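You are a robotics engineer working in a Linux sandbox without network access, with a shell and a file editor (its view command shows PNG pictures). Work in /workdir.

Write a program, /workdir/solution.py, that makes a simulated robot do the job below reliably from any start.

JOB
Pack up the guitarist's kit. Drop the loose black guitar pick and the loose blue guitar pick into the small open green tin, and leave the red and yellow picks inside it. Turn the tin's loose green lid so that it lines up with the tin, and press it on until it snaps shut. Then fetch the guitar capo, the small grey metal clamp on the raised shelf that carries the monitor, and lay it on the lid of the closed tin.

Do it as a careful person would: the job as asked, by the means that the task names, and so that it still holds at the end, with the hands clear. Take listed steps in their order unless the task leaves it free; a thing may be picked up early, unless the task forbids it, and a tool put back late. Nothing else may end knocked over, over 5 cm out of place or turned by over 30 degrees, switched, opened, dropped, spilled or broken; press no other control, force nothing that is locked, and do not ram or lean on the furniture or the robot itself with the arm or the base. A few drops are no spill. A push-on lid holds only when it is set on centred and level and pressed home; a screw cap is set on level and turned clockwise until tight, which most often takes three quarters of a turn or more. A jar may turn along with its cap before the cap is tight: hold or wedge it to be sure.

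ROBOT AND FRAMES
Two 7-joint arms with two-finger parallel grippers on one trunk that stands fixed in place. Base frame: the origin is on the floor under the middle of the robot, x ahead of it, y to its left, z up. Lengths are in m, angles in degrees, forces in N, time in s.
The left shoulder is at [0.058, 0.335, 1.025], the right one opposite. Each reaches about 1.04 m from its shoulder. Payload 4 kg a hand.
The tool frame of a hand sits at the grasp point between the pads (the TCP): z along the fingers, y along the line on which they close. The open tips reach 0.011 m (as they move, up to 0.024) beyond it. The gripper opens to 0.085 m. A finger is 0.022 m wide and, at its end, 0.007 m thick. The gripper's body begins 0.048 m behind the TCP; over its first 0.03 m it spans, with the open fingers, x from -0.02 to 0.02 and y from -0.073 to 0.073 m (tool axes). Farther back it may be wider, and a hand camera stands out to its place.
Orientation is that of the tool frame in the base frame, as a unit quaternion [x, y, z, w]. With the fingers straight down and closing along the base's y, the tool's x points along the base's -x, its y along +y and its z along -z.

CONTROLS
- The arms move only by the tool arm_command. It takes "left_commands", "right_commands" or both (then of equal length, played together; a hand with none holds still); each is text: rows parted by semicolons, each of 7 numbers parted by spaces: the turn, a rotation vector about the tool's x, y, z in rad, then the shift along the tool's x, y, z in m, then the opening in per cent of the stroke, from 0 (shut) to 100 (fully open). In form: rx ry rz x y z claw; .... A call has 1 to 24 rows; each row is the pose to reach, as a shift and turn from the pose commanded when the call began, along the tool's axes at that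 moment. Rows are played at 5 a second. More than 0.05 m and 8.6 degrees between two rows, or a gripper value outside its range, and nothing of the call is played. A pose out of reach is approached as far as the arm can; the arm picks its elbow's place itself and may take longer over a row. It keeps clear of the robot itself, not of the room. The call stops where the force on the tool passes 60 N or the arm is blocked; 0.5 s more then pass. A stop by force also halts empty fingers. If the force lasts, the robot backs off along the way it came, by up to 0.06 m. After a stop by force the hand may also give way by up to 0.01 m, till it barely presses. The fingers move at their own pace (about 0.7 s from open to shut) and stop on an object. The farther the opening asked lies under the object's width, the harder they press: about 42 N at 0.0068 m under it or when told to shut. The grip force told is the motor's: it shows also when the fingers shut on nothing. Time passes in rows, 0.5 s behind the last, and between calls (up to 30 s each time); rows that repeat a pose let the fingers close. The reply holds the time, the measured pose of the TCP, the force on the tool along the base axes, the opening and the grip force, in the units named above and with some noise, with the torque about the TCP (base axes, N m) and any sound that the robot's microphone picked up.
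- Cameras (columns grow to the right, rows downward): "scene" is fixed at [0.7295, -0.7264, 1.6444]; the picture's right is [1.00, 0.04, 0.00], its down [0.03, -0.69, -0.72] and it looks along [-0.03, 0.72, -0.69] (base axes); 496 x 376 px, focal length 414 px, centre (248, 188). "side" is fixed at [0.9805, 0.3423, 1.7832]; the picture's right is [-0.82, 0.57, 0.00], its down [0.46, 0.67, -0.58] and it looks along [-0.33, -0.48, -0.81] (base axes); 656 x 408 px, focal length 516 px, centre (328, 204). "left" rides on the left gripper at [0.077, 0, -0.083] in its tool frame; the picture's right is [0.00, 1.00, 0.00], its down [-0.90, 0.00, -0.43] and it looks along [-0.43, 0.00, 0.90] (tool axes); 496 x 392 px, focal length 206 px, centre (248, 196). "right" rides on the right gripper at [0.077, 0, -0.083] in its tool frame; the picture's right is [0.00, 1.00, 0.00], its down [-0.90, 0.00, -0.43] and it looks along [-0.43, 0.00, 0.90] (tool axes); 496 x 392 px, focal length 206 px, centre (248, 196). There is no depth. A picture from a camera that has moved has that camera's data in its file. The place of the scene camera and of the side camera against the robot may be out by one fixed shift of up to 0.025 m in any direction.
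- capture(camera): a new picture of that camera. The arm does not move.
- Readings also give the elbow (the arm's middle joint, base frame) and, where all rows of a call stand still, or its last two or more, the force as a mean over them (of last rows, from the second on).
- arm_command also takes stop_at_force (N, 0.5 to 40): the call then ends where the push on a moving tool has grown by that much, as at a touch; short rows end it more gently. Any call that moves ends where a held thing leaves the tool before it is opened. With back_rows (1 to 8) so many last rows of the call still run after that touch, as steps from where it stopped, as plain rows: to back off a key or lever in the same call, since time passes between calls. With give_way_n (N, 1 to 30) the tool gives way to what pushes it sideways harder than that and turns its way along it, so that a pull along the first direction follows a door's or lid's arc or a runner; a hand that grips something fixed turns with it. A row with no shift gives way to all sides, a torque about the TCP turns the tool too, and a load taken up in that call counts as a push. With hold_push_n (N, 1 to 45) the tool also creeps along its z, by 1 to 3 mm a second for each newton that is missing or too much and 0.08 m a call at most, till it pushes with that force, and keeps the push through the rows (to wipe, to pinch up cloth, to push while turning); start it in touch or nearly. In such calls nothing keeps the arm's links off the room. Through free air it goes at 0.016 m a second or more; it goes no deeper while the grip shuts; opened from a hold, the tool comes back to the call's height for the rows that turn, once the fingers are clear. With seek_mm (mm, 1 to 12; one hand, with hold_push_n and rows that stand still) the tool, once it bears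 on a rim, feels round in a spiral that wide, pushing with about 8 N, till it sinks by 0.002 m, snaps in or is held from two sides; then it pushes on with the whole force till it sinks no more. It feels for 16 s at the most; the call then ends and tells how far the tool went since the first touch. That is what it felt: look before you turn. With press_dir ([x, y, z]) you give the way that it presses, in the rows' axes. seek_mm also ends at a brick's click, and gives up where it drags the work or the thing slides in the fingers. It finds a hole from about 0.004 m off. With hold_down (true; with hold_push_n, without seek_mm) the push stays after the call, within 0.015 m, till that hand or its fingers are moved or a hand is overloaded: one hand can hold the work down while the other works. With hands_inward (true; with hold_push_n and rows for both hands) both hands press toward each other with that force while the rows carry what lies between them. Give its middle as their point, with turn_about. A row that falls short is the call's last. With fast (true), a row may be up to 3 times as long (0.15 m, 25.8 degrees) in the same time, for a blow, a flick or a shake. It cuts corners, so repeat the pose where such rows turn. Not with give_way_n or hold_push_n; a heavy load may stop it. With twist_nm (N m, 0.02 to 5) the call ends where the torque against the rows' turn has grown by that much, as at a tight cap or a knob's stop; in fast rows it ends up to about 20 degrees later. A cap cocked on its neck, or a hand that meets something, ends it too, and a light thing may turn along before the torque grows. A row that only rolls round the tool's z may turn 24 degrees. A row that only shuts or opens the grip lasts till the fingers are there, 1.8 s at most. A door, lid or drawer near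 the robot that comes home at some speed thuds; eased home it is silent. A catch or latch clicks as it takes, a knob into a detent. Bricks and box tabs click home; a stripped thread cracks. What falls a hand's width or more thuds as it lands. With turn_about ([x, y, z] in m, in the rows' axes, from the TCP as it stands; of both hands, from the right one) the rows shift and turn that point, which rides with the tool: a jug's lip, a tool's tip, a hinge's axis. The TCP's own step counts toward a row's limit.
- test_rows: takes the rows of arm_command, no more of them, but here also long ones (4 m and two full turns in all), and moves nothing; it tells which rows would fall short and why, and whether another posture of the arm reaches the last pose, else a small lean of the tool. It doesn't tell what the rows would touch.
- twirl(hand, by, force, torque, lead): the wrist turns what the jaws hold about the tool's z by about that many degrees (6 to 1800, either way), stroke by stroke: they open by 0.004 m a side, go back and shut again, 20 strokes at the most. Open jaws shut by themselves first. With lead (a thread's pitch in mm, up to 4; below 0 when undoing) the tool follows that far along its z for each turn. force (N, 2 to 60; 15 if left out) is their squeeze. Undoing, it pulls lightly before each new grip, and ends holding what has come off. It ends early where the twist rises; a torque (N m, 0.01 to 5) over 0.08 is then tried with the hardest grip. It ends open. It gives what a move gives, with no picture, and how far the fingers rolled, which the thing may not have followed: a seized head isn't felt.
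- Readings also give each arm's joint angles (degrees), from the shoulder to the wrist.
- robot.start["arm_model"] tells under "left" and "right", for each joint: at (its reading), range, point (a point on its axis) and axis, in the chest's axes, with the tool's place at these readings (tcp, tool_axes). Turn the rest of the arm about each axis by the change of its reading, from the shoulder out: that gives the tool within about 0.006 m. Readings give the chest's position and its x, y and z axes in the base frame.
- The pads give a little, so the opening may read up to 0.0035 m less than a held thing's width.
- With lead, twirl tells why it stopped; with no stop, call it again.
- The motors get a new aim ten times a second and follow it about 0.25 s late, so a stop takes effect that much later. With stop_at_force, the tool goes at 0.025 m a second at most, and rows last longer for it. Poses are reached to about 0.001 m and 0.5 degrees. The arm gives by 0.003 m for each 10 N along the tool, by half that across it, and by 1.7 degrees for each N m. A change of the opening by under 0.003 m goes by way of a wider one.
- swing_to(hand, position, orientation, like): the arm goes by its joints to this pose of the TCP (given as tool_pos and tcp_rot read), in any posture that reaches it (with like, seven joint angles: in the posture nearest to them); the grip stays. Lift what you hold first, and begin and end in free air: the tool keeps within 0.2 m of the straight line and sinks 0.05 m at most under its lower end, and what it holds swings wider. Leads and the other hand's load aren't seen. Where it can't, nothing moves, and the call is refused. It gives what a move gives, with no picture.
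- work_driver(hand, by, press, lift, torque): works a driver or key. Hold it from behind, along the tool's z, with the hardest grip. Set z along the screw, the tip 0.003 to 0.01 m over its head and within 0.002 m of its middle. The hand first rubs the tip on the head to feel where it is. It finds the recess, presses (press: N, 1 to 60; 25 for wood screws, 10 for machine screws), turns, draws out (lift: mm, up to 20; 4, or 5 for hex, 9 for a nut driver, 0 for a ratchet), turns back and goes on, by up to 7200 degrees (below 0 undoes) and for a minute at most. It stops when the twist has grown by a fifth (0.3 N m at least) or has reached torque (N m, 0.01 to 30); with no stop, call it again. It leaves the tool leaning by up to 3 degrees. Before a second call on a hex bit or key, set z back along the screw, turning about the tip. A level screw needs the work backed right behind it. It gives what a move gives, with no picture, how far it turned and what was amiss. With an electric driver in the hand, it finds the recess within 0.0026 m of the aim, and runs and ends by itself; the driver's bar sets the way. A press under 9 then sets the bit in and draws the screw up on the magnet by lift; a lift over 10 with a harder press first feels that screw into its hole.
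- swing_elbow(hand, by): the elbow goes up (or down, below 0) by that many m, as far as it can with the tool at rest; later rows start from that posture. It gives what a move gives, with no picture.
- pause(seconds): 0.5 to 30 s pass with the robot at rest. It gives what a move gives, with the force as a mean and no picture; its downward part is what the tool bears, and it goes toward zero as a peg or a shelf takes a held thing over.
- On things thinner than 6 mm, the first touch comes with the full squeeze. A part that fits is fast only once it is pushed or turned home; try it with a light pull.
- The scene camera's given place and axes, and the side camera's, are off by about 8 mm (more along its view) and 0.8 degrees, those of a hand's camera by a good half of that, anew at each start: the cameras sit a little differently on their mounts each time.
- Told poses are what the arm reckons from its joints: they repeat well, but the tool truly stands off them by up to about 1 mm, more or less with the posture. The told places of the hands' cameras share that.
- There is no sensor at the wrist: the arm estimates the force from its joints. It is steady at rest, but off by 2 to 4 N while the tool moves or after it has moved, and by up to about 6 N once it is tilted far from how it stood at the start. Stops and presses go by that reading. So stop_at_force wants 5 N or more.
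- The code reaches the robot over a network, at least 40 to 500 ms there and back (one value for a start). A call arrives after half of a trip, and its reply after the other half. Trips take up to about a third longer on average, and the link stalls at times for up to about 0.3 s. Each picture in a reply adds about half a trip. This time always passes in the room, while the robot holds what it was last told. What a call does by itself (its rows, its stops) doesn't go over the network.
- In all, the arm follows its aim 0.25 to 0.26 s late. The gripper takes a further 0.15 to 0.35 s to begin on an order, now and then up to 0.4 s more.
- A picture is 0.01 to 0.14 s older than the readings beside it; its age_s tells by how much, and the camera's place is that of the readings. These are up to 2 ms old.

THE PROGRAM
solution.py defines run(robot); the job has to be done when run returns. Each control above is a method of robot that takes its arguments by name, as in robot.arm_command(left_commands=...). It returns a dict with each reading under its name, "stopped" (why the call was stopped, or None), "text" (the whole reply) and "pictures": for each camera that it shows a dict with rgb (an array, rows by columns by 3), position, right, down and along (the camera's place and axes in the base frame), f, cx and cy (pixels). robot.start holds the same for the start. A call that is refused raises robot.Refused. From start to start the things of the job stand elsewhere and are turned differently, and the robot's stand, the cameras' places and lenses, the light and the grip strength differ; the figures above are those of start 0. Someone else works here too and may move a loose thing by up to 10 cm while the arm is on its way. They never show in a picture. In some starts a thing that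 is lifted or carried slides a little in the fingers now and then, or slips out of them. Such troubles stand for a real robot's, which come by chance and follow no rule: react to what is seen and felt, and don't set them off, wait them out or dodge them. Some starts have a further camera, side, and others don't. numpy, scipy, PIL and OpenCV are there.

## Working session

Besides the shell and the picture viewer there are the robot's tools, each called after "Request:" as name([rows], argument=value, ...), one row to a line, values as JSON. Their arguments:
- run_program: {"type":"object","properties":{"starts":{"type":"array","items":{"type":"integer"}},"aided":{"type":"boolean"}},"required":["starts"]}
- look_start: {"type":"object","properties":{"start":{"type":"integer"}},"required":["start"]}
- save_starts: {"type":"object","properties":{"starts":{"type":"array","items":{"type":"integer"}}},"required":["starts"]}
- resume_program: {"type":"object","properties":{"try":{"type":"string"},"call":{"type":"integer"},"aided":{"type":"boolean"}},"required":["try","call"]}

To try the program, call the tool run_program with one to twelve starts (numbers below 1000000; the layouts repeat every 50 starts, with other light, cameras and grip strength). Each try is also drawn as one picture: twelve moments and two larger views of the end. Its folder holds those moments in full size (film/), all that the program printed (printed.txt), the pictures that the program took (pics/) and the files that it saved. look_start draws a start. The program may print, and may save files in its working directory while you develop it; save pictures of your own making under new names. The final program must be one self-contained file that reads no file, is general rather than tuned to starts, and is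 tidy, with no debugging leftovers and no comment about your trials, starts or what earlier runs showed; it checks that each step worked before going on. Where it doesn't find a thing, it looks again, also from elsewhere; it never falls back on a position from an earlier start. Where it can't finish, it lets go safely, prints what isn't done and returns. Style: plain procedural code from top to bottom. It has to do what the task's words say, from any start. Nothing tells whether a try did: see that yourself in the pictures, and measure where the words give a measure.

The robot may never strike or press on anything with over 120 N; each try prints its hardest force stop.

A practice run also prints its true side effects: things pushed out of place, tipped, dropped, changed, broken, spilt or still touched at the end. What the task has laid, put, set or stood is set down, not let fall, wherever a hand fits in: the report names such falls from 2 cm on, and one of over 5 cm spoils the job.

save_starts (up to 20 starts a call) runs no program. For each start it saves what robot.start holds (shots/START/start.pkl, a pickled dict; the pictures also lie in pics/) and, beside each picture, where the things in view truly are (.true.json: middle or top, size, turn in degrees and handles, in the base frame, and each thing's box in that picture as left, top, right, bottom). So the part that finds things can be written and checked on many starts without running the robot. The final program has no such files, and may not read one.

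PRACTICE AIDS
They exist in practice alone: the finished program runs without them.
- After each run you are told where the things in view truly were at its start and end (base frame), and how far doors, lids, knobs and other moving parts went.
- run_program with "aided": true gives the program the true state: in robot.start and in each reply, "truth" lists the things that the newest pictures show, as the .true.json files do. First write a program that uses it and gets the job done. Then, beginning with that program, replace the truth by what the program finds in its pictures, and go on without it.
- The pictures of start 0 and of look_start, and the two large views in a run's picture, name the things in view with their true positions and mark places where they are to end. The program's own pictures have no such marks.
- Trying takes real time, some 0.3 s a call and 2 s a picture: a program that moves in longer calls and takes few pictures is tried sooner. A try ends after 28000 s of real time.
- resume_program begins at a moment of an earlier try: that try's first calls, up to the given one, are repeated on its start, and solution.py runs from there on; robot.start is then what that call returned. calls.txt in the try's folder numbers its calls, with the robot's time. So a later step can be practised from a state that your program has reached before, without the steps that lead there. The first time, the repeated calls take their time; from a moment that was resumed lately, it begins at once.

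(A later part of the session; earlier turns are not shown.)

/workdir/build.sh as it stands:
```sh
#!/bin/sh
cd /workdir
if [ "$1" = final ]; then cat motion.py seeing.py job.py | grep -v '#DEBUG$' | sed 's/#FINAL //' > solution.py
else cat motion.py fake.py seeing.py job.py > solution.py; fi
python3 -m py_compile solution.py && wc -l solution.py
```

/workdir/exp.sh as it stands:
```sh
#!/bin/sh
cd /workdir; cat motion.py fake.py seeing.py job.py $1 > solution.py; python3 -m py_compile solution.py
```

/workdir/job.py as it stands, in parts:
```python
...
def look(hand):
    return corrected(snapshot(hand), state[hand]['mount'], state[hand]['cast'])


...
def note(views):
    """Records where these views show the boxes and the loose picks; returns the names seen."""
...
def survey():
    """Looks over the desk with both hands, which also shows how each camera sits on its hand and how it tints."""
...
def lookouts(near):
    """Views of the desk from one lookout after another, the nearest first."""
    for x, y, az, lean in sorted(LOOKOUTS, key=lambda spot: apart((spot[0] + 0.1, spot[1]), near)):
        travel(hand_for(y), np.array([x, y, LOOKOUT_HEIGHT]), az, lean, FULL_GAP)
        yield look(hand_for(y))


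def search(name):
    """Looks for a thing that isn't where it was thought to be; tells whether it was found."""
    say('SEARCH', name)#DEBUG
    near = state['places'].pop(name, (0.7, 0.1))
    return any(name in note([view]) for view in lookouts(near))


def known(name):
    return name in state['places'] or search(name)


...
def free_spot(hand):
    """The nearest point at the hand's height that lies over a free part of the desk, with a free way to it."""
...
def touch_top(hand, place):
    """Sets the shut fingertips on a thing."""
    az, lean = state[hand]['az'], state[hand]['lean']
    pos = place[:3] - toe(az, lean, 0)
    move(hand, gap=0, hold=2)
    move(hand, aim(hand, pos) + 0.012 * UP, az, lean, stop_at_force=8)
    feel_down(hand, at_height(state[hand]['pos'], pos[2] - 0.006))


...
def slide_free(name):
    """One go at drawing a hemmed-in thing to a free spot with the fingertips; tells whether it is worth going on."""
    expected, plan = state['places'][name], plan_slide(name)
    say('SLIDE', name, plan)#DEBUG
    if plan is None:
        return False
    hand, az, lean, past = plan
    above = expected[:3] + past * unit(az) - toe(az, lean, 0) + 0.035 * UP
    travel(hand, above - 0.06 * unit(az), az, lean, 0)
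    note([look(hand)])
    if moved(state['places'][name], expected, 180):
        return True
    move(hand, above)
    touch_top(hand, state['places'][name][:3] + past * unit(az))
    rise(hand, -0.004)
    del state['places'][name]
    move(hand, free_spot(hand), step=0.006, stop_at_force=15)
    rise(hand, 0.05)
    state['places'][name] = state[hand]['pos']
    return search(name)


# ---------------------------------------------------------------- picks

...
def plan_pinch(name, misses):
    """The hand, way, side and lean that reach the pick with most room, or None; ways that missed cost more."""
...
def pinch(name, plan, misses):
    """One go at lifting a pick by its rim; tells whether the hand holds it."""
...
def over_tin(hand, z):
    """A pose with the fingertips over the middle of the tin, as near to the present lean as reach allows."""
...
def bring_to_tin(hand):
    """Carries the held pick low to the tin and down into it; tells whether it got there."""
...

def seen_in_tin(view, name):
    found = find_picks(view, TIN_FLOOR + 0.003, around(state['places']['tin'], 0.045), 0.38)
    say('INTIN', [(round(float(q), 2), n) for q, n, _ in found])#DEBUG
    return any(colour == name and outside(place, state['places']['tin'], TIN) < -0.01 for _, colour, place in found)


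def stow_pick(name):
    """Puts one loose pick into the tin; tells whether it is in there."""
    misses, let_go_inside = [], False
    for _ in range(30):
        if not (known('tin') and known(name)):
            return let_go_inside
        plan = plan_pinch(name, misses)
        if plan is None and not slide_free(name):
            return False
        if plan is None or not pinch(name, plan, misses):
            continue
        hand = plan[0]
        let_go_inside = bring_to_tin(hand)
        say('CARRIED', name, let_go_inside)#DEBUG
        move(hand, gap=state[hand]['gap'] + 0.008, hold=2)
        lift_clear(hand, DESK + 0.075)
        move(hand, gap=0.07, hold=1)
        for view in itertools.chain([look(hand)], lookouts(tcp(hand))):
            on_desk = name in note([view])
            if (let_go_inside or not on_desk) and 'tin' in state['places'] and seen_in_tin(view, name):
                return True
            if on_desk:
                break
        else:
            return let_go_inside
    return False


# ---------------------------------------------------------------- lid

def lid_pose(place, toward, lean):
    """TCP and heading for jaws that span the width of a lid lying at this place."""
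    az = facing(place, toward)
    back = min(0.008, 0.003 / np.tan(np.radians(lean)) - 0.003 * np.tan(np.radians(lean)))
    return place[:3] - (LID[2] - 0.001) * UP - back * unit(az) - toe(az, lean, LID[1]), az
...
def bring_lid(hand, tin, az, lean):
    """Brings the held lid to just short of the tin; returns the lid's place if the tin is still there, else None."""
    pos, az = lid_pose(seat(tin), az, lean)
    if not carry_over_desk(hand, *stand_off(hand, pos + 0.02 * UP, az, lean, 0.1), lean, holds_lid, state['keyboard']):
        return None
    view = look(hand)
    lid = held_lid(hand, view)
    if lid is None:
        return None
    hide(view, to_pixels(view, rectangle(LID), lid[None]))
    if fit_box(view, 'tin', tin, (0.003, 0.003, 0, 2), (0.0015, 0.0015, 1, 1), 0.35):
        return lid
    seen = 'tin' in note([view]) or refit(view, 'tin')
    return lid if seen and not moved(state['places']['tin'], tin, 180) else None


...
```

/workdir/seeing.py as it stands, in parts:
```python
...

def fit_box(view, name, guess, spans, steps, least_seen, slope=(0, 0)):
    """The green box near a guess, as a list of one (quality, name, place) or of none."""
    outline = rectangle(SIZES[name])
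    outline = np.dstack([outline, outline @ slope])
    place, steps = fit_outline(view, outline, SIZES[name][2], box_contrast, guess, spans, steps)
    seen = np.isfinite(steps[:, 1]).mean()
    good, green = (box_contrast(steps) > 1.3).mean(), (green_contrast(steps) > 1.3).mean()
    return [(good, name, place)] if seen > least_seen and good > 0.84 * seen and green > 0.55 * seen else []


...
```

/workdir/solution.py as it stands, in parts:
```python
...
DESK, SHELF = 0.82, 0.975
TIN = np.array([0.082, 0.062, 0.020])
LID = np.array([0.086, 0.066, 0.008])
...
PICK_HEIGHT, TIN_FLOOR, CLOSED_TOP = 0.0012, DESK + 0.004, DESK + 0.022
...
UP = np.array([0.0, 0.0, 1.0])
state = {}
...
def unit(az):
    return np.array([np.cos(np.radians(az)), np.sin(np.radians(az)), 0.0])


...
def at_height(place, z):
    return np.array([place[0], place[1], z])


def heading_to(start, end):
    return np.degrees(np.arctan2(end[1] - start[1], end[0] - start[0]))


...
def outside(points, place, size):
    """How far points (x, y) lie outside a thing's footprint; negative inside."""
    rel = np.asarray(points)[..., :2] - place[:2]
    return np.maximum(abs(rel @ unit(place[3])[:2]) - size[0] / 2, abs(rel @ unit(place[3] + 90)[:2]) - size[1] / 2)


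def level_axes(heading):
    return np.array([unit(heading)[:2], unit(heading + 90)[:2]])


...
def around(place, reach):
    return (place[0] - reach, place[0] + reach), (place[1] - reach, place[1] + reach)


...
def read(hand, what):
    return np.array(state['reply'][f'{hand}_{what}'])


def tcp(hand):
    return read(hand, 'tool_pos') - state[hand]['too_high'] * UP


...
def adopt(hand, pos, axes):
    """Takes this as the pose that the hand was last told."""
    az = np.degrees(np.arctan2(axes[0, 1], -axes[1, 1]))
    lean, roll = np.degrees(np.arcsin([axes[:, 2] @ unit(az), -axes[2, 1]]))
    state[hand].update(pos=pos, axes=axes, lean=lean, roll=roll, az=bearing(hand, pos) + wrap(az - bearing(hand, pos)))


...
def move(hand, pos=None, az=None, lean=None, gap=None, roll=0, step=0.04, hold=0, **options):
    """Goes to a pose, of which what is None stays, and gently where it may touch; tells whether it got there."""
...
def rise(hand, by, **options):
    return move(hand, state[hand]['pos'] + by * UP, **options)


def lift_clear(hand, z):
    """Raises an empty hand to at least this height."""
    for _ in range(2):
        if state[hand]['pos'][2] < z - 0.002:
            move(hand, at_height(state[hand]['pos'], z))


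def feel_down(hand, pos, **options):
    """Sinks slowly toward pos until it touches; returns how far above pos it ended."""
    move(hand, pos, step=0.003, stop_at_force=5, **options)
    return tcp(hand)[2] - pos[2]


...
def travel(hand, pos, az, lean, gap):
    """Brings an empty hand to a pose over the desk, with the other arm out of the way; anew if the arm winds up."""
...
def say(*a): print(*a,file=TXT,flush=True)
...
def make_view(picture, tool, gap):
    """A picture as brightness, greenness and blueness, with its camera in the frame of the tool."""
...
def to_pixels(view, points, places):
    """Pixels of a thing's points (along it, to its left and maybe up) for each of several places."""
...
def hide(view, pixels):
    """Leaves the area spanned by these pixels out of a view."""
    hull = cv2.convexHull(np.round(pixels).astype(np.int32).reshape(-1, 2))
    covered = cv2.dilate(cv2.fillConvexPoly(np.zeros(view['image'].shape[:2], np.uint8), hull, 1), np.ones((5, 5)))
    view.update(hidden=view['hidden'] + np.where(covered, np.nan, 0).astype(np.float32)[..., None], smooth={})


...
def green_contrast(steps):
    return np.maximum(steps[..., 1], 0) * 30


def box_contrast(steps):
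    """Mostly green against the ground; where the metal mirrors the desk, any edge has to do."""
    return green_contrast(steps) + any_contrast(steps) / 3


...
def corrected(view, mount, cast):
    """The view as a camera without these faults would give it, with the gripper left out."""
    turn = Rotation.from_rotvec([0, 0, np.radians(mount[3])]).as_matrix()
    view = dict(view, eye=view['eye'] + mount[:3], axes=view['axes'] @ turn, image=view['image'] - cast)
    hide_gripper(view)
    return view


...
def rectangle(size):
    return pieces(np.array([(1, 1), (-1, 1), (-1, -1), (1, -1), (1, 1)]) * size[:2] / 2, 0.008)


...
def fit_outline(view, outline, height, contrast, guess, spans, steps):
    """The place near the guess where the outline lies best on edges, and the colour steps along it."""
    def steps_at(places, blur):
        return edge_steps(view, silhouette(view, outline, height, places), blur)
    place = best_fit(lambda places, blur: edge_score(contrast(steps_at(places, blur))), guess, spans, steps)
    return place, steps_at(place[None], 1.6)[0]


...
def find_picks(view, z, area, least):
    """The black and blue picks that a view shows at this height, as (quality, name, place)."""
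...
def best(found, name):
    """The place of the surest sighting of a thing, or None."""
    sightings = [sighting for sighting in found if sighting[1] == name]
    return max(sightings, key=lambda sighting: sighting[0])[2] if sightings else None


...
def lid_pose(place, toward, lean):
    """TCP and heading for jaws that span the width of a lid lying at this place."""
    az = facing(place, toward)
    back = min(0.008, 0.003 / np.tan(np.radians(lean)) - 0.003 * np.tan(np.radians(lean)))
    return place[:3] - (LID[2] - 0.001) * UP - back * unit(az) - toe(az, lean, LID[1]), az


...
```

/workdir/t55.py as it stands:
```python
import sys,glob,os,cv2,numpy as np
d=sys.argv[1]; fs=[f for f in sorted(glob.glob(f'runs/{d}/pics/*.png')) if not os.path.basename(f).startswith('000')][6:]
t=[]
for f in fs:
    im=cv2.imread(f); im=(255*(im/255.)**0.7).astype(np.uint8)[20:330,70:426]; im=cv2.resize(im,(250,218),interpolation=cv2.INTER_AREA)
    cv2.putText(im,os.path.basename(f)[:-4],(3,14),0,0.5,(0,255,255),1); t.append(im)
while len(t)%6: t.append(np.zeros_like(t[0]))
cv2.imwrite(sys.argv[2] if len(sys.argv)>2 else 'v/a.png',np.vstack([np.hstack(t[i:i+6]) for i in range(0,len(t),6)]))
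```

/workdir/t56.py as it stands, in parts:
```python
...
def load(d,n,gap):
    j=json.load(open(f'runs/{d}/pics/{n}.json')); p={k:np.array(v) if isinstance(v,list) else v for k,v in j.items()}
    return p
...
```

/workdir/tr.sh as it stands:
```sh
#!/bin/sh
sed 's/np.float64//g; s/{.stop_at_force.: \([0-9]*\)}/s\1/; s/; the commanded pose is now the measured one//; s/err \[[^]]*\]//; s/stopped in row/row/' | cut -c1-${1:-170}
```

```bash
cd /workdir; ./sm.py '089*'; python3 t55.py 089_start601 v/a.png; grep -n 'INTIN\|CARRIED\|PINCH\|SEARCH\|SNAP\|^LID' runs/089_start601/trace.txt | cut -c1-140
```

```text
089_start601 t=345 looks 31 pbla- pbla+ c+ pblu- pblu+ c- L snap- S:lid L S:lid L snap+ S:capo C laid+ | Done.
089_start602 t=197 looks 21 pbla+ c+ pblu- pblu+ c+ L snap+ S:capo C laid+ | Done.
089_start603 t=224 looks 23 pbla+ c+ pblu+ c+ L S:lid L snap+ S:capo C laid+ | Done.
089_start605 t=194 looks 21 pbla+ c+ pblu- pblu+ c+ L snap+ S:capo C laid+ | Done.
089_start607 t=201 looks 23 pbla- pbla- pbla+ c+ pblu+ c+ L snap+ S:capo C laid+ | Done.
089_start609 t=207 looks 21 pbla- pbla+ c+ pblu+ c+ L snap+ S:capo C laid+ | Done.
089_start610 t=194 looks 21 pbla- pbla+ c+ pblu+ c+ L snap+ S:capo C laid+ | Done.
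089_start612 t=203 looks 21 pbla+ c+ pblu- pblu+ c+ L snap+ S:capo C laid+ | Done.
089_start614 t=236 looks 23 pbla- pbla- pbla+ c- pblu+ c+ L snap+ S:capo C laid+ | Done.
089_start615 t=177 looks 20 pbla+ c+ pblu+ c+ L snap+ S:capo C laid+ | Done.
089_start616 t=213 looks 25 pbla- pbla+ c+ pblu+ c+ L S:lid L snap+ S:capo C laid+ | Done.
089_start618 t=231 looks 24 pbla+ c+ pblu- pblu- pblu+ c+ L snap+ S:capo C laid+ | Done.
34:PINCH black ('right', 0, -90, 17) False
48:PINCH black ('left', 0, 90, 17) True
55:CARRIED black True
61:INTIN [(1.09, 'black'), (1.09, 'black')]
71:PINCH blue ('left', 0, 90, 17) False
81:PINCH blue ('left', 0, 90, 17) True
86:CARRIED blue False
92:INTIN [(1.16, 'black'), (1.2, 'blue'), (1.16, 'black')]
99:INTIN [(0.9, 'blue'), (2.31, 'blue'), (0.93, 'black')]
105:INTIN [(2.55, 'blue'), (2.53, 'blue'), (2.5, 'blue'), (0.58, 'black')]
111:INTIN [(1.28, 'blue')]
115:INTIN [(0.75, 'blue'), (0.62, 'blue'), (0.84, 'blue')]
116:LID ('left', np.float64(0.15625), np.float64(247.5), 12)
146:SNAP False
147:SEARCH lid
153:LID ('right', np.float64(67.6875), np.float64(65.15625), 12)
165:SEARCH lid
170:LID ('right', np.float64(67.03125), np.float64(67.03125), 12)
194:SNAP True
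198:SEARCH capo [ 0.9   -0.3    0.991]
```

View /workdir/v/a.png

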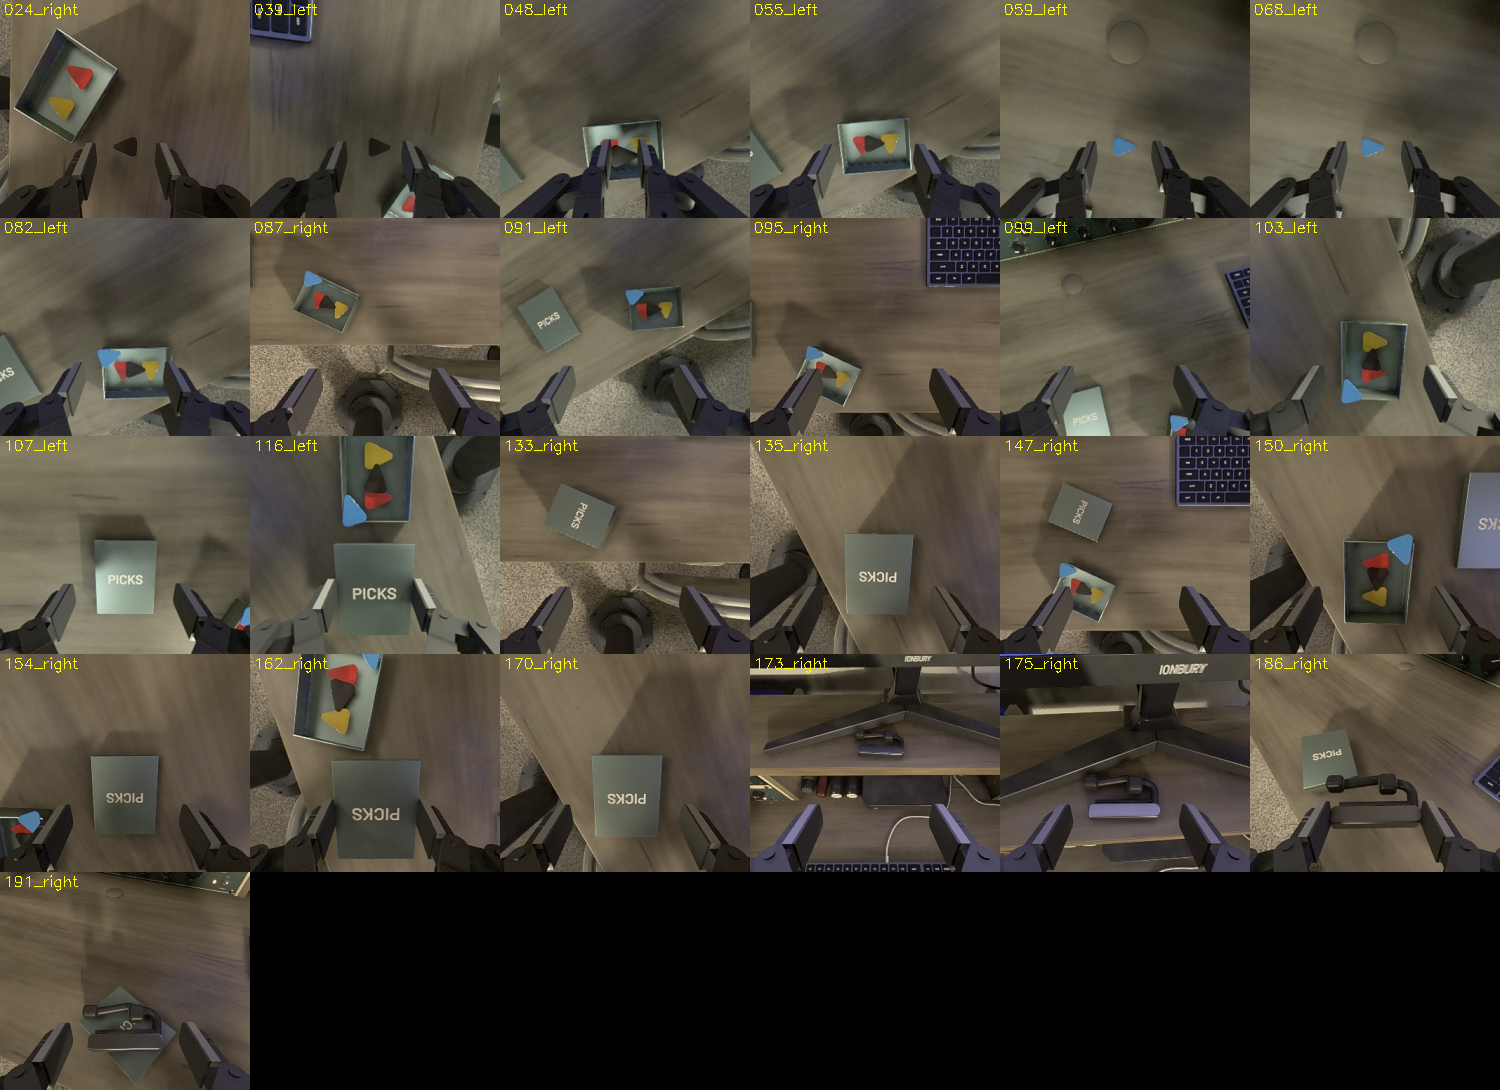

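```bash
cd /workdir; python3 - <<'E'
s=open('job.py').read()
old=s[s.index('def seen_in_tin(view, name):'):s.index('# ---------------------------------------------------------------- lid')]
new='''def seen_in_tin(view, name):
    found = find_picks(view, TIN_FLOOR + 0.003, around(state['places']['tin'], 0.045), 0.38)
    say('INTIN', [(round(float(q), 2), n) for q, n, _ in found])#DEBUG
    return any(colour == name and outside(place, state['places']['tin'], TIN) < -0.01 for _, colour, place in found)


def seen_on_rim(view, name):
    """The place of a pick that lies across a corner of the tin's rim, or None."""
    tin, found = state['places']['tin'], []
    for sighting in find_picks(view, tin[2] + PICK_HEIGHT, around(tin, 0.06), 0.38):
        from_walls = TIN[:2] / 2 - abs(level_axes(tin[3]) @ (sighting[2] - tin)[:2])
        if from_walls.min() > -0.002 and from_walls.max() < 0.013:
            found.append(sighting)
    return best(found, name)


def wipe_in(hand, pick):
    """Draws a pick off the rim into the tin with the fingertips."""
    say('WIPE', pick)#DEBUG
    inward = unit(heading_to(pick, state['places']['tin']))
    travel(hand, *over_tin(hand, DESK + 0.05), 0)
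    touch_top(hand, pick[:3] + 0.003 * inward)
    move(hand, state[hand]['pos'] + 0.015 * inward - 0.002 * UP, step=0.003, stop_at_force=15)
    rise(hand, 0.04)


def landing(hand, name, let_go_inside):
    """Looks where a pick went that has left the fingers: 'tin', 'desk' or None."""
    for view in itertools.chain([look(hand)], lookouts(tcp(hand))):
        on_desk, tin_known = name in note([view]), 'tin' in state['places']
        on_rim = seen_on_rim(view, name) if tin_known else None
        if on_rim is not None:
            wipe_in(hand, on_rim)
        elif tin_known and (let_go_inside or not on_desk) and seen_in_tin(view, name):
            return 'tin'
        elif on_desk:
            return 'desk'
    return 'tin' if let_go_inside else None


def stow_pick(name):
    """Puts one loose pick into the tin; tells whether it is in there."""
    misses, let_go_inside = [], False
    for _ in range(30):
        if not (known('tin') and known(name)):
            return let_go_inside
        plan = plan_pinch(name, misses)
        if plan is None and not slide_free(name):
            return False
        if plan is None or not pinch(name, plan, misses):
            continue
        hand = plan[0]
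        let_go_inside = bring_to_tin(hand)
        say('CARRIED', name, let_go_inside)#DEBUG
        move(hand, gap=state[hand]['gap'] + 0.008, hold=2)
        lift_clear(hand, DESK + 0.075)
        move(hand, gap=0.07, hold=1)
        where = landing(hand, name, let_go_inside)
        if where != 'desk':
            return where == 'tin'
    return False


'''
s=s.replace(old,new)
s=s.replace('''    """Sets the shut fingertips on a thing."""''','''    """Sets the shut fingertips on a thing; tells whether they got down to it."""''')
s=s.replace('''    feel_down(hand, at_height(state[hand]['pos'], pos[2] - 0.006))
''','''    return feel_down(hand, at_height(state[hand]['pos'], pos[2] - 0.006)) < 0.013
''')
old=s[s.index("    move(hand, above)\n"):s.index('# ---------------------------------------------------------------- picks')]
new='''    move(hand, above)
    if touch_top(hand, state['places'].pop(name)[:3] + past * unit(az)):
        rise(hand, -0.004)
        move(hand, free_spot(hand), step=0.006, stop_at_force=15)
    rise(hand, 0.05)
    state['places'][name] = state[hand]['pos']
    return search(name)


'''
s=s.replace(old,new)
open('job.py','w').write(s)
E
./build.sh; cat > t57.py <<'E'
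import pickle,glob,sys,os,numpy as np,importlib.util
os.chdir('/tmp'); sp=importlib.util.spec_from_file_location('s','/workdir/solution.py'); S=importlib.util.module_from_spec(sp); sp.loader.exec_module(S); os.chdir('/workdir')
n=0
for d in sorted(glob.glob('runs/'+sys.argv[1])):
    try: L=pickle.load(open(d+'/log.pkl','rb'))
    except Exception: continue
    after=False
    for i,e in enumerate(L):
        if e['tag'] in('stow_pick','landing'): after=True
        elif e['tag']!='lookouts': after=False
        if not after or 'tin' not in e['places']: continue
        v=S.corrected(S.make_view(e['pic'],e['pose'],e['gap']),e['mount'],e['cast'])
        S.state.update(places=dict(e['places']),keyboard=[],loose=[],cover='lid',lid_handled=False)
        S.note([v]); n+=1
        for name in('black','blue'):
            p=S.seen_on_rim(v,name); t=S.state['places']['tin']
            if p is not None: print(d,i,e['tag'],name,p,S.TIN[:2]/2-abs(S.level_axes(t[3])@(p-t)[:2]),flush=True)
print(n,'views')
E
python3 t57.py '089*'; python3 t57.py '07[29]*'
```

```text
1587 solution.py
runs/089_start601 12 stow_pick blue [  0.5942   0.0603   0.8412 -91.125 ] [0.0117 0.0056]
runs/089_start601 13 lookouts blue [  0.593    0.0601   0.8412 -98.625 ] [0.0115 0.0084]
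runs/089_start601 14 lookouts blue [  0.5933   0.0617   0.8412 -87.    ] [0.0109 0.0087]
runs/089_start601 15 lookouts blue [  0.5935   0.0604   0.8412 -97.5   ] [0.0115 0.0039]
runs/089_start601 16 lookouts blue [  0.5909   0.0685   0.8412 135.75  ] [0.005  0.0093]
28 views
72 views
```

```bash
cd /workdir; sed -i 's/from_walls.max() < 0.013/from_walls.max() < 0.016/' job.py; grep capture runs/089_start601/calls.txt | sed -n 12,14p; cat > e29.py <<'E'

def pack(todo):
    survey(); state['loose']=['blue']; state['places'].pop('blue',None)
    known('tin')
    travel('left',*over_tin('left',DESK+0.055),0.07)
    print('landing',landing('left','blue',False))
    print('tin',state['places']['tin'])
E
./exp.sh e29.py
```

```text
53 117.3 s capture
65 135.8 s capture
69 146.3 s capture
```

Request:
resume_program(try="089_start601", call=65, aided=true)

```text
start 601: the program ran to its end; ended at 205 s after 27 calls; force stops 0; side effects: none; picture: runs/090_start601/film.png
truly, at the start (base frame, m): guitar pick middle [0.621, -0.009, 0.821], turned -82.0 degrees; pick tin middle [0.559, 0.043, 0.83], turned 155.0 degrees; guitar pick middle [0.757, 0.148, 0.821], turned 14.0 degrees; guitar capo middle [0.988, -0.308, 0.987], turned -93.0 degrees; tin lid middle [0.63, 0.2, 0.824], turned -90.0 degrees; guitar pick middle [0.549, 0.026, 0.825], turned -115.0 degrees; guitar pick middle [0.565, 0.059, 0.825], turned -115.0 degrees
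truly, at the end (base frame, m): guitar pick middle [0.56, 0.043, 0.826], turned -29.0 degrees; pick tin middle [0.559, 0.043, 0.83], turned 155.0 degrees; guitar pick middle [0.582, 0.055, 0.825], turned 7.0 degrees; guitar capo middle [0.988, -0.308, 0.987], turned -93.0 degrees; tin lid middle [0.63, 0.2, 0.824], turned -90.0 degrees; gel wrist rest middle [0.596, -0.61, 0.828]; pop filter middle [0.378, -0.865, 1.02], turned to -0.0 degrees (shut 0.0, open -60.0); keypad zero key middle [0.71, -0.472, 0.827], slid to -0.0 (shut 0.0, open 0.002); keypad enter key middle [0.719, -0.517, 0.827], slid to -0.0 (shut 0.0, open 0.002); second shift key middle [0.728, -0.364, 0.827], slid to -0.0 (shut 0.0, open 0.002); instant print middle [0.825, 0.472, 0.981], turned -86.0 degrees; second alt key middle [0.71, -0.309, 0.827], slid to -0.0 (shut 0.0, open 0.002)
truly, parts that move: forward arrow key slides from 0 (shut) to 2 (open) mm: -0 at the start, -0 to -0 on the way, -0 at the end; down arrow key slides from 0 (shut) to 2 (open) mm: -0 at the start, -0 to -0 on the way, -0 at the end; keypad zero key slides from 0 (shut) to 2 (open) mm: -0 at the start, -0 to -0 on the way, -0 at the end; back arrow key slides from 0 (shut) to 2 (open) mm: -0 at the start, -0 to -0 on the way, -0 at the end; keypad dot key slides from 0 (shut) to 2 (open) mm: -0 at the start, -0 to -0 on the way, -0 at the end; second ctrl key slides from 0 (shut) to 2 (open) mm: -0 at the start, -0 to -0 on the way, -0 at the end; pop filter turns from 0 (shut) to -60 (open) degrees: -0 at the start, -0 to -0 on the way, -0 at the end; keypad enter key slides from 0 (shut) to 2 (open) mm: -0 at the start, -0 to -0 on the way, -0 at the end
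landing tin
tin [ 0.5603  0.042   0.84   64.5312]
Not done: black pick into the tin, blue pick into the tin, lid pressed on, capo on the lid
```

```bash
cd /workdir; for s in 603 616; do echo == $s; ./tr.sh 130 < runs/089_start$s/trace.txt | awk '/^LID/{n++} n==1' | cut -c1-150 | sed 's/ J .*//' | tail -n +5; done; echo; ./tr.sh 130 < runs/089_start614/trace.txt | grep -B8 -A8 'CARRIED black' | sed 's/ J .*//'
```

```text
== 603
  r t=118 [ 0.7349 -0.0622  0.8725] 41 17  F [0.5, -1.3, 0.2] g 0.0852 0.1   
LOOK 12 right inspect
   saw tin [ 0.7368 -0.0601  0.84   40.625 ] 
  r t=119 [ 0.7349 -0.0622  0.89  ] 41 17  F [0.2, 2.0, 1.0] g 0.0852 0.0   
  r t=121 [0.6245 0.1483 0.89  ] 1 17  F [-0.2, 1.6, 0.9] g 0.0852 0.1   
  r t=122 [0.6245 0.1483 0.8755] 1 17  F [2.8, 0.5, 0.5] g 0.0852 0.0   
LOOK 13 right inspect
   saw lid [0.6309 0.1495 0.828  0.1562] 
  r t=125 [0.6327 0.1485 0.8555] 0 17  F [1.2, 0.7, 2.0] g 0.0785 0.1   s8
  r t=127 [0.6327 0.1485 0.8267] 0 17  F [0.7, 1.4, 2.0] g 0.0785 0.3 TOUCH  s5
HEIGHT right 0.6
  r t=129 [0.6327 0.1485 0.8405] 1 17  F [1.3, 0.8, 0.7] g 0.0785 0.1   s5
  r t=130 [0.6327 0.1485 0.8405] 1 17  F [0.2, 0.4, 0.4] g 0.066 31.5   
  r t=132 [0.6327 0.1485 0.8745] 0 17  F [0.2, 0.8, -0.5] g 0.066 30.3   
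  r t=136 [ 0.659  -0.1268  0.8745] 41 17  F [0.3, 0.3, 1.3] g 0.0552 0.0   
  r t=137 [ 0.659  -0.1268  0.8745] 41 17  F [0.6, 0.1, 1.8] g 0.0715 0.1   
  r t=138 [ 0.659  -0.1268  0.89  ] 41 17  F [0.7, 1.3, 0.3] g 0.0715 0.0   
SEARCH lid
  r t=140 [ 0.52  -0.18   0.955] 25 30  F [1.5, 1.5, 1.6] g 0.0852 0.0   
LOOK 14 right lookouts
   saw tin [ 0.7381 -0.0609  0.84   40.1562] 
   saw lid [ 0.6643 -0.1359  0.828  37.1875] 
== 616
  l t=113 [0.5299 0.0556 0.89  ] -40 12  F [1.1, 1.3, 0.0] g 0.0849 0.1   
  l t=115 [0.628  0.1994 0.89  ] 0 12  F [-0.2, 0.4, 0.0] g 0.0849 0.0   
  l t=116 [0.628  0.1994 0.8749] 0 12  F [0.5, 0.9, -0.5] g 0.0849 0.0   
LOOK 14 left inspect
   saw lid [0.6296 0.2003 0.828  0.1562] 
  l t=118 [0.6299 0.2009 0.8549] 0 12  F [1.6, 0.3, 0.6] g 0.078 0.1   s8
  l t=120 [0.6299 0.2009 0.8261] 0 12  F [0.1, 0.8, 2.4] g 0.078 0.1 TOUCH  s5
HEIGHT left 0.2
  l t=121 [0.6299 0.2009 0.8399] 0 12  F [0.0, 0.7, 0.7] g 0.078 0.1   s5
  l t=123 [0.6299 0.2009 0.8399] 0 12  F [-0.1, 0.9, 0.6] g 0.066 39.8   
  l t=124 [0.6299 0.2009 0.8739] 0 12  F [0.4, 1.1, -0.2] g 0.066 40.0   
  l t=128 [0.5707 0.1459 0.8739] -70 12  F [-0.1, 0.5, -0.4] g 0.066 39.7   
LOOK 15 left bring_lid
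  l t=134 [0.66   0.07   0.8739] -70 12  F [0.6, 0.5, 0.8] g 0.066 40.1   
  l t=137 [0.66 0.07 0.82] -70 12  F [0.0, 1.7, 0.4] g 0.066 40.1 TOUCH  s5
  l t=138 [0.6594 0.0689 0.8392] -70 12  F [-0.1, 1.5, -0.1] g 0.0821 0.1   
  l t=139 [0.6594 0.0689 0.89  ] -70 12  F [0.9, 1.4, -0.5] g 0.0821 0.0   
SEARCH lid
  l t=141 [0.52  0.12  0.955] -30 20  F [0.0, 2.2, -0.1] g 0.0851 0.0   
LOOK 16 left lookouts
   saw tin [  0.5292   0.0538   0.84   -39.5312] 
   saw lid [  0.6578   0.069    0.828  -69.2188] 

HEIGHT right 0.1
  r t=85 [ 0.5229 -0.0483  0.8439] 15 17  F [0.9, 1.5, 5.2] g 0.025 1.6   
  r t=87 [ 0.5229 -0.0483  0.8539] 15 17  F [-0.1, 1.5, -0.5] g 0.025 0.6   
PINCH black ('right', 0, 90, 17) True
  r t=88 [ 0.5229 -0.0483  0.8759] 15 17  F [0.5, 0.5, -1.4] g 0.025 0.9   
  r t=90 [0.6017 0.0152 0.878 ] 33 17  F [0.0, 0.9, 0.5] g 0.025 0.4   
  r t=92 [0.6017 0.0152 0.878 ] 33 17  F [0.5, 1.1, 0.8] g 0.0406 0.2   
  r t=94 [0.6017 0.0152 0.89  ] 33 17  F [-0.3, 1.3, 0.5] g 0.0406 0.1   
CARRIED black False
  r t=96 [0.6017 0.0152 0.89  ] 33 17  F [-0.4, 1.0, 0.6] g 0.0486 0.0   
  r t=97 [0.6017 0.0152 0.895 ] 33 17  F [-0.4, -0.1, 0.2] g 0.0486 0.1   
  r t=98 [0.6017 0.0152 0.895 ] 33 17  F [-0.9, 0.2, 0.6] g 0.0707 0.0   
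LOOK 10 right stow_pick
   saw tin [  0.5971   0.013    0.84   -67.5   ] 
   saw lid [0.6319 0.1992 0.828  0.1562] 
   saw blue [  0.6936   0.0395   0.8212 150.    ] 
INTIN [(0.57, 'black'), (0.57, 'black'), (0.54, 'black')]
```

```bash
cd /workdir; ./build.sh; cat > t58.py <<'E'
import pickle,glob,sys,os,numpy as np,importlib.util,cv2
os.chdir('/tmp'); sp=importlib.util.spec_from_file_location('s','/workdir/solution.py'); S=importlib.util.module_from_spec(sp); sp.loader.exec_module(S); os.chdir('/workdir')
def st(steps): return np.round([np.isfinite(steps[:,1]).mean(),(S.box_contrast(steps)>1.3).mean(),(S.green_contrast(steps)>1.3).mean()],2)
for d in sorted(glob.glob('runs/'+sys.argv[1])):
    try: L=pickle.load(open(d+'/log.pkl','rb'))
    except Exception: continue
    for i,e in enumerate(L):
        if e['tag']!='bring_lid': continue
        v=S.corrected(S.make_view(e['pic'],e['pose'],e['gap']),e['mount'],e['cast']); pos,R=e['pose']
        S.state.update(places=dict(e['places']),keyboard=[],loose=[],cover='lid',lid_handled=True); h=e['hand']
        S.state[h]={}; S.adopt(h,pos,R); az,lean=S.state[h]['az'],S.state[h]['lean']
        guess=[*(pos-S.lid_pose(np.array([0,0,0,az]),az,lean)[0]),az]
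        place,steps=S.fit_outline(v,S.rectangle(S.LID),S.LID[2],S.box_contrast,guess,(0.014,0.014,0.008,4),(0.002,0.002,0.002,2))
        S.hide(v,S.to_pixels(v,S.rectangle(S.LID),place[None])); tin=e['places']['tin']
        p2,s2=S.fit_outline(v,S.rectangle(S.TIN),S.TIN[2],S.box_contrast,tin,(0.003,0.003,0,2),(0.0015,0.0015,1,1))
        print(d[5:],i,'lid',((place-guess)*[1000,1000,1000,1]).round(1),st(steps),'tin',((p2-tin)*[1000,1000,1000,1]).round(1),st(s2),flush=True)
        if d.endswith('616') and i==15: cv2.imwrite('v/a.png',e['pic']['rgb'][...,::-1])
E
python3 t58.py '0[78]9*'
```

```text
1587 solution.py
079_start121 14 lid [-0.7 -0.7 -2.1 -0.3] [0.74 0.74 0.74] tin [-0.3 -0.4  0.  -0.4] [0.72 0.72 0.69]
079_start172 15 lid [ 0.2  0.6 -0.9  0.2] [0.74 0.74 0.74] tin [0.9 1.5 0.  0.2] [1.   1.   0.97]
079_start173 18 lid [-3.   1.7 -1.8 -0.4] [0.76 0.76 0.76] tin [ 0.2 -0.2  0.   0.2] [1.   1.   0.94]
079_start174 14 lid [ 0.3 -2.8 -0.4 -0.3] [0.74 0.74 0.74] tin [-0.4  0.5  0.   0.2] [0.72 0.72 0.72]
079_start176 18 lid [-1.9 -0.7 -1.9  0.1] [0.74 0.74 0.74] tin [ 1.   1.   0.  -0.5] [0.72 0.67 0.67]
079_start177 22 lid [ 0.1  0.1 -1.9  0.1] [0.74 0.74 0.74] tin [ 1.1  0.4  0.  -0.1] [0.67 0.67 0.67]
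079_start178 17 lid [-2.5 -0.1 -2.4  0.1] [0.74 0.74 0.74] tin [1.5 0.6 0.  0.2] [0.69 0.69 0.69]
079_start179 21 lid [-0.3  0.  -4.9  0.4] [0.74 0.74 0.74] tin [ 0.6 -0.7  0.  -0.3] [0.94 0.94 0.86]
079_start180 15 lid [-1.6  1.9 -1.6  0.1] [0.74 0.74 0.74] tin [0.  0.7 0.  0.5] [0.72 0.72 0.67]
079_start181 17 lid [-0.8 -1.3 -1.4  0. ] [0.74 0.74 0.74] tin [-0.  -0.6  0.   1. ] [0.72 0.72 0.72]
079_start185 24 lid [-1.8  0.8 -0.9 -0.1] [0.74 0.74 0.68] tin [1.4 1.1 0.  0.4] [0.89 0.89 0.78]
079_start187 16 lid [-1.2 -0.9 -1.1 -0.2] [0.71 0.71 0.71] tin [-1.3 -0.7  0.   0. ] [0.72 0.72 0.72]
089_start601 19 lid [ 1.4  0.3 -0.7  0. ] [0.71 0.71 0.71] tin [-0.7 -0.3  0.   0.6] [0.72 0.72 0.72]
089_start601 25 lid [ 0.2 -1.2 -2.1  0.1] [0.74 0.74 0.74] tin [-0.8  0.3  0.  -0.7] [0.72 0.72 0.72]
089_start602 15 lid [ 0.7  2.  -1.   1. ] [0.74 0.74 0.74] tin [-0.1 -0.2  0.  -0.6] [0.78 0.78 0.75]
089_start603 17 lid [-1.2 -0.9 -2.2  0.2] [0.74 0.74 0.74] tin [0.4 0.5 0.  0.2] [1. 1. 1.]
089_start605 15 lid [-1.2 -0.8 -1.1  0.1] [0.74 0.74 0.74] tin [ 0.6  0.4  0.  -0.6] [0.97 0.97 0.97]
089_start607 17 lid [-0.6 -0.5 -4.9 -0.4] [0.71 0.71 0.71] tin [-0.5 -0.4  0.   0.9] [0.75 0.75 0.75]
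089_start609 15 lid [ 1.   0.4 -2.5 -0.2] [0.71 0.71 0.71] tin [-2.2 -0.9  0.   0.2] [0.92 0.92 0.92]
089_start610 15 lid [-1.1  0.6 -0.8  0.5] [0.74 0.74 0.74] tin [ 1.3 -0.3  0.  -0.4] [1. 1. 1.]
089_start612 15 lid [ 1.2 -0.4 -0.9 -0.1] [0.74 0.74 0.74] tin [ 0.4  0.   0.  -0.7] [1.   0.94 0.89]
089_start614 17 lid [-1.2  1.9 -1.4  0.4] [0.74 0.74 0.74] tin [ 0.2 -0.9  0.   0.3] [0.72 0.72 0.69]
089_start615 14 lid [ 0.8  1.8 -2.2  0.4] [0.74 0.74 0.74] tin [ 0.1 -0.3  0.  -0.1] [0.67 0.67 0.67]
089_start616 15 lid [-0.8 -0.1 -1.1 -0.1] [0.71 0.71 0.71] tin [ 1.4  0.8  0.  -0.2] [1.   0.72 0.69]
089_start616 19 lid [-1.4  1.5 -1.6  0.1] [0.74 0.74 0.74] tin [ 0.1 -0.7  0.   0.1] [1.   0.97 0.78]
089_start618 18 lid [-1.  -0.3 -2.2 -0.1] [0.71 0.71 0.71] tin [-0.9 -1.   0.   0.3] [0.69 0.69 0.69]
```

View /workdir/v/a.png

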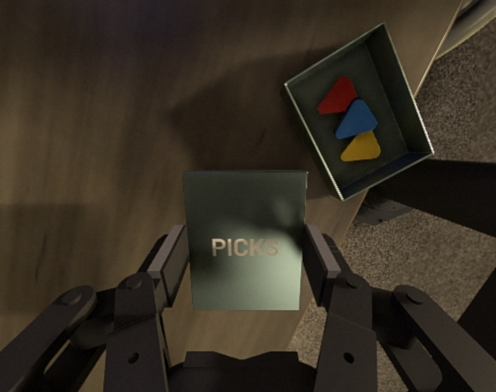

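```bash
cd /workdir; python3 - <<'E'
s=open('seeing.py').read()
s=s.replace("def fit_box(view, name, guess, spans, steps, least_seen, slope=(0, 0)):","def fit_box(view, name, guess, spans, steps, least_seen, slope=(0, 0), enough=1):")
old="    return [(good, name, place)] if seen > least_seen and good > 0.84 * seen and green > 0.55 * seen else []\n"
new="""    fits = seen > least_seen and good > min(0.84 * seen, enough) and green > 0.55 * seen
    return [(good, name, place)] if fits else []
"""
assert old in s; open('seeing.py','w').write(s.replace(old,new))
s=open('job.py').read()
old="(0.0015, 0.0015, 1, 1), 0.35):"; assert old in s
open('job.py','w').write(s.replace(old,"(0.0015, 0.0015, 1, 1), 0.35, enough=0.68):"))
E
./build.sh
```

```text
1588 solution.py
```

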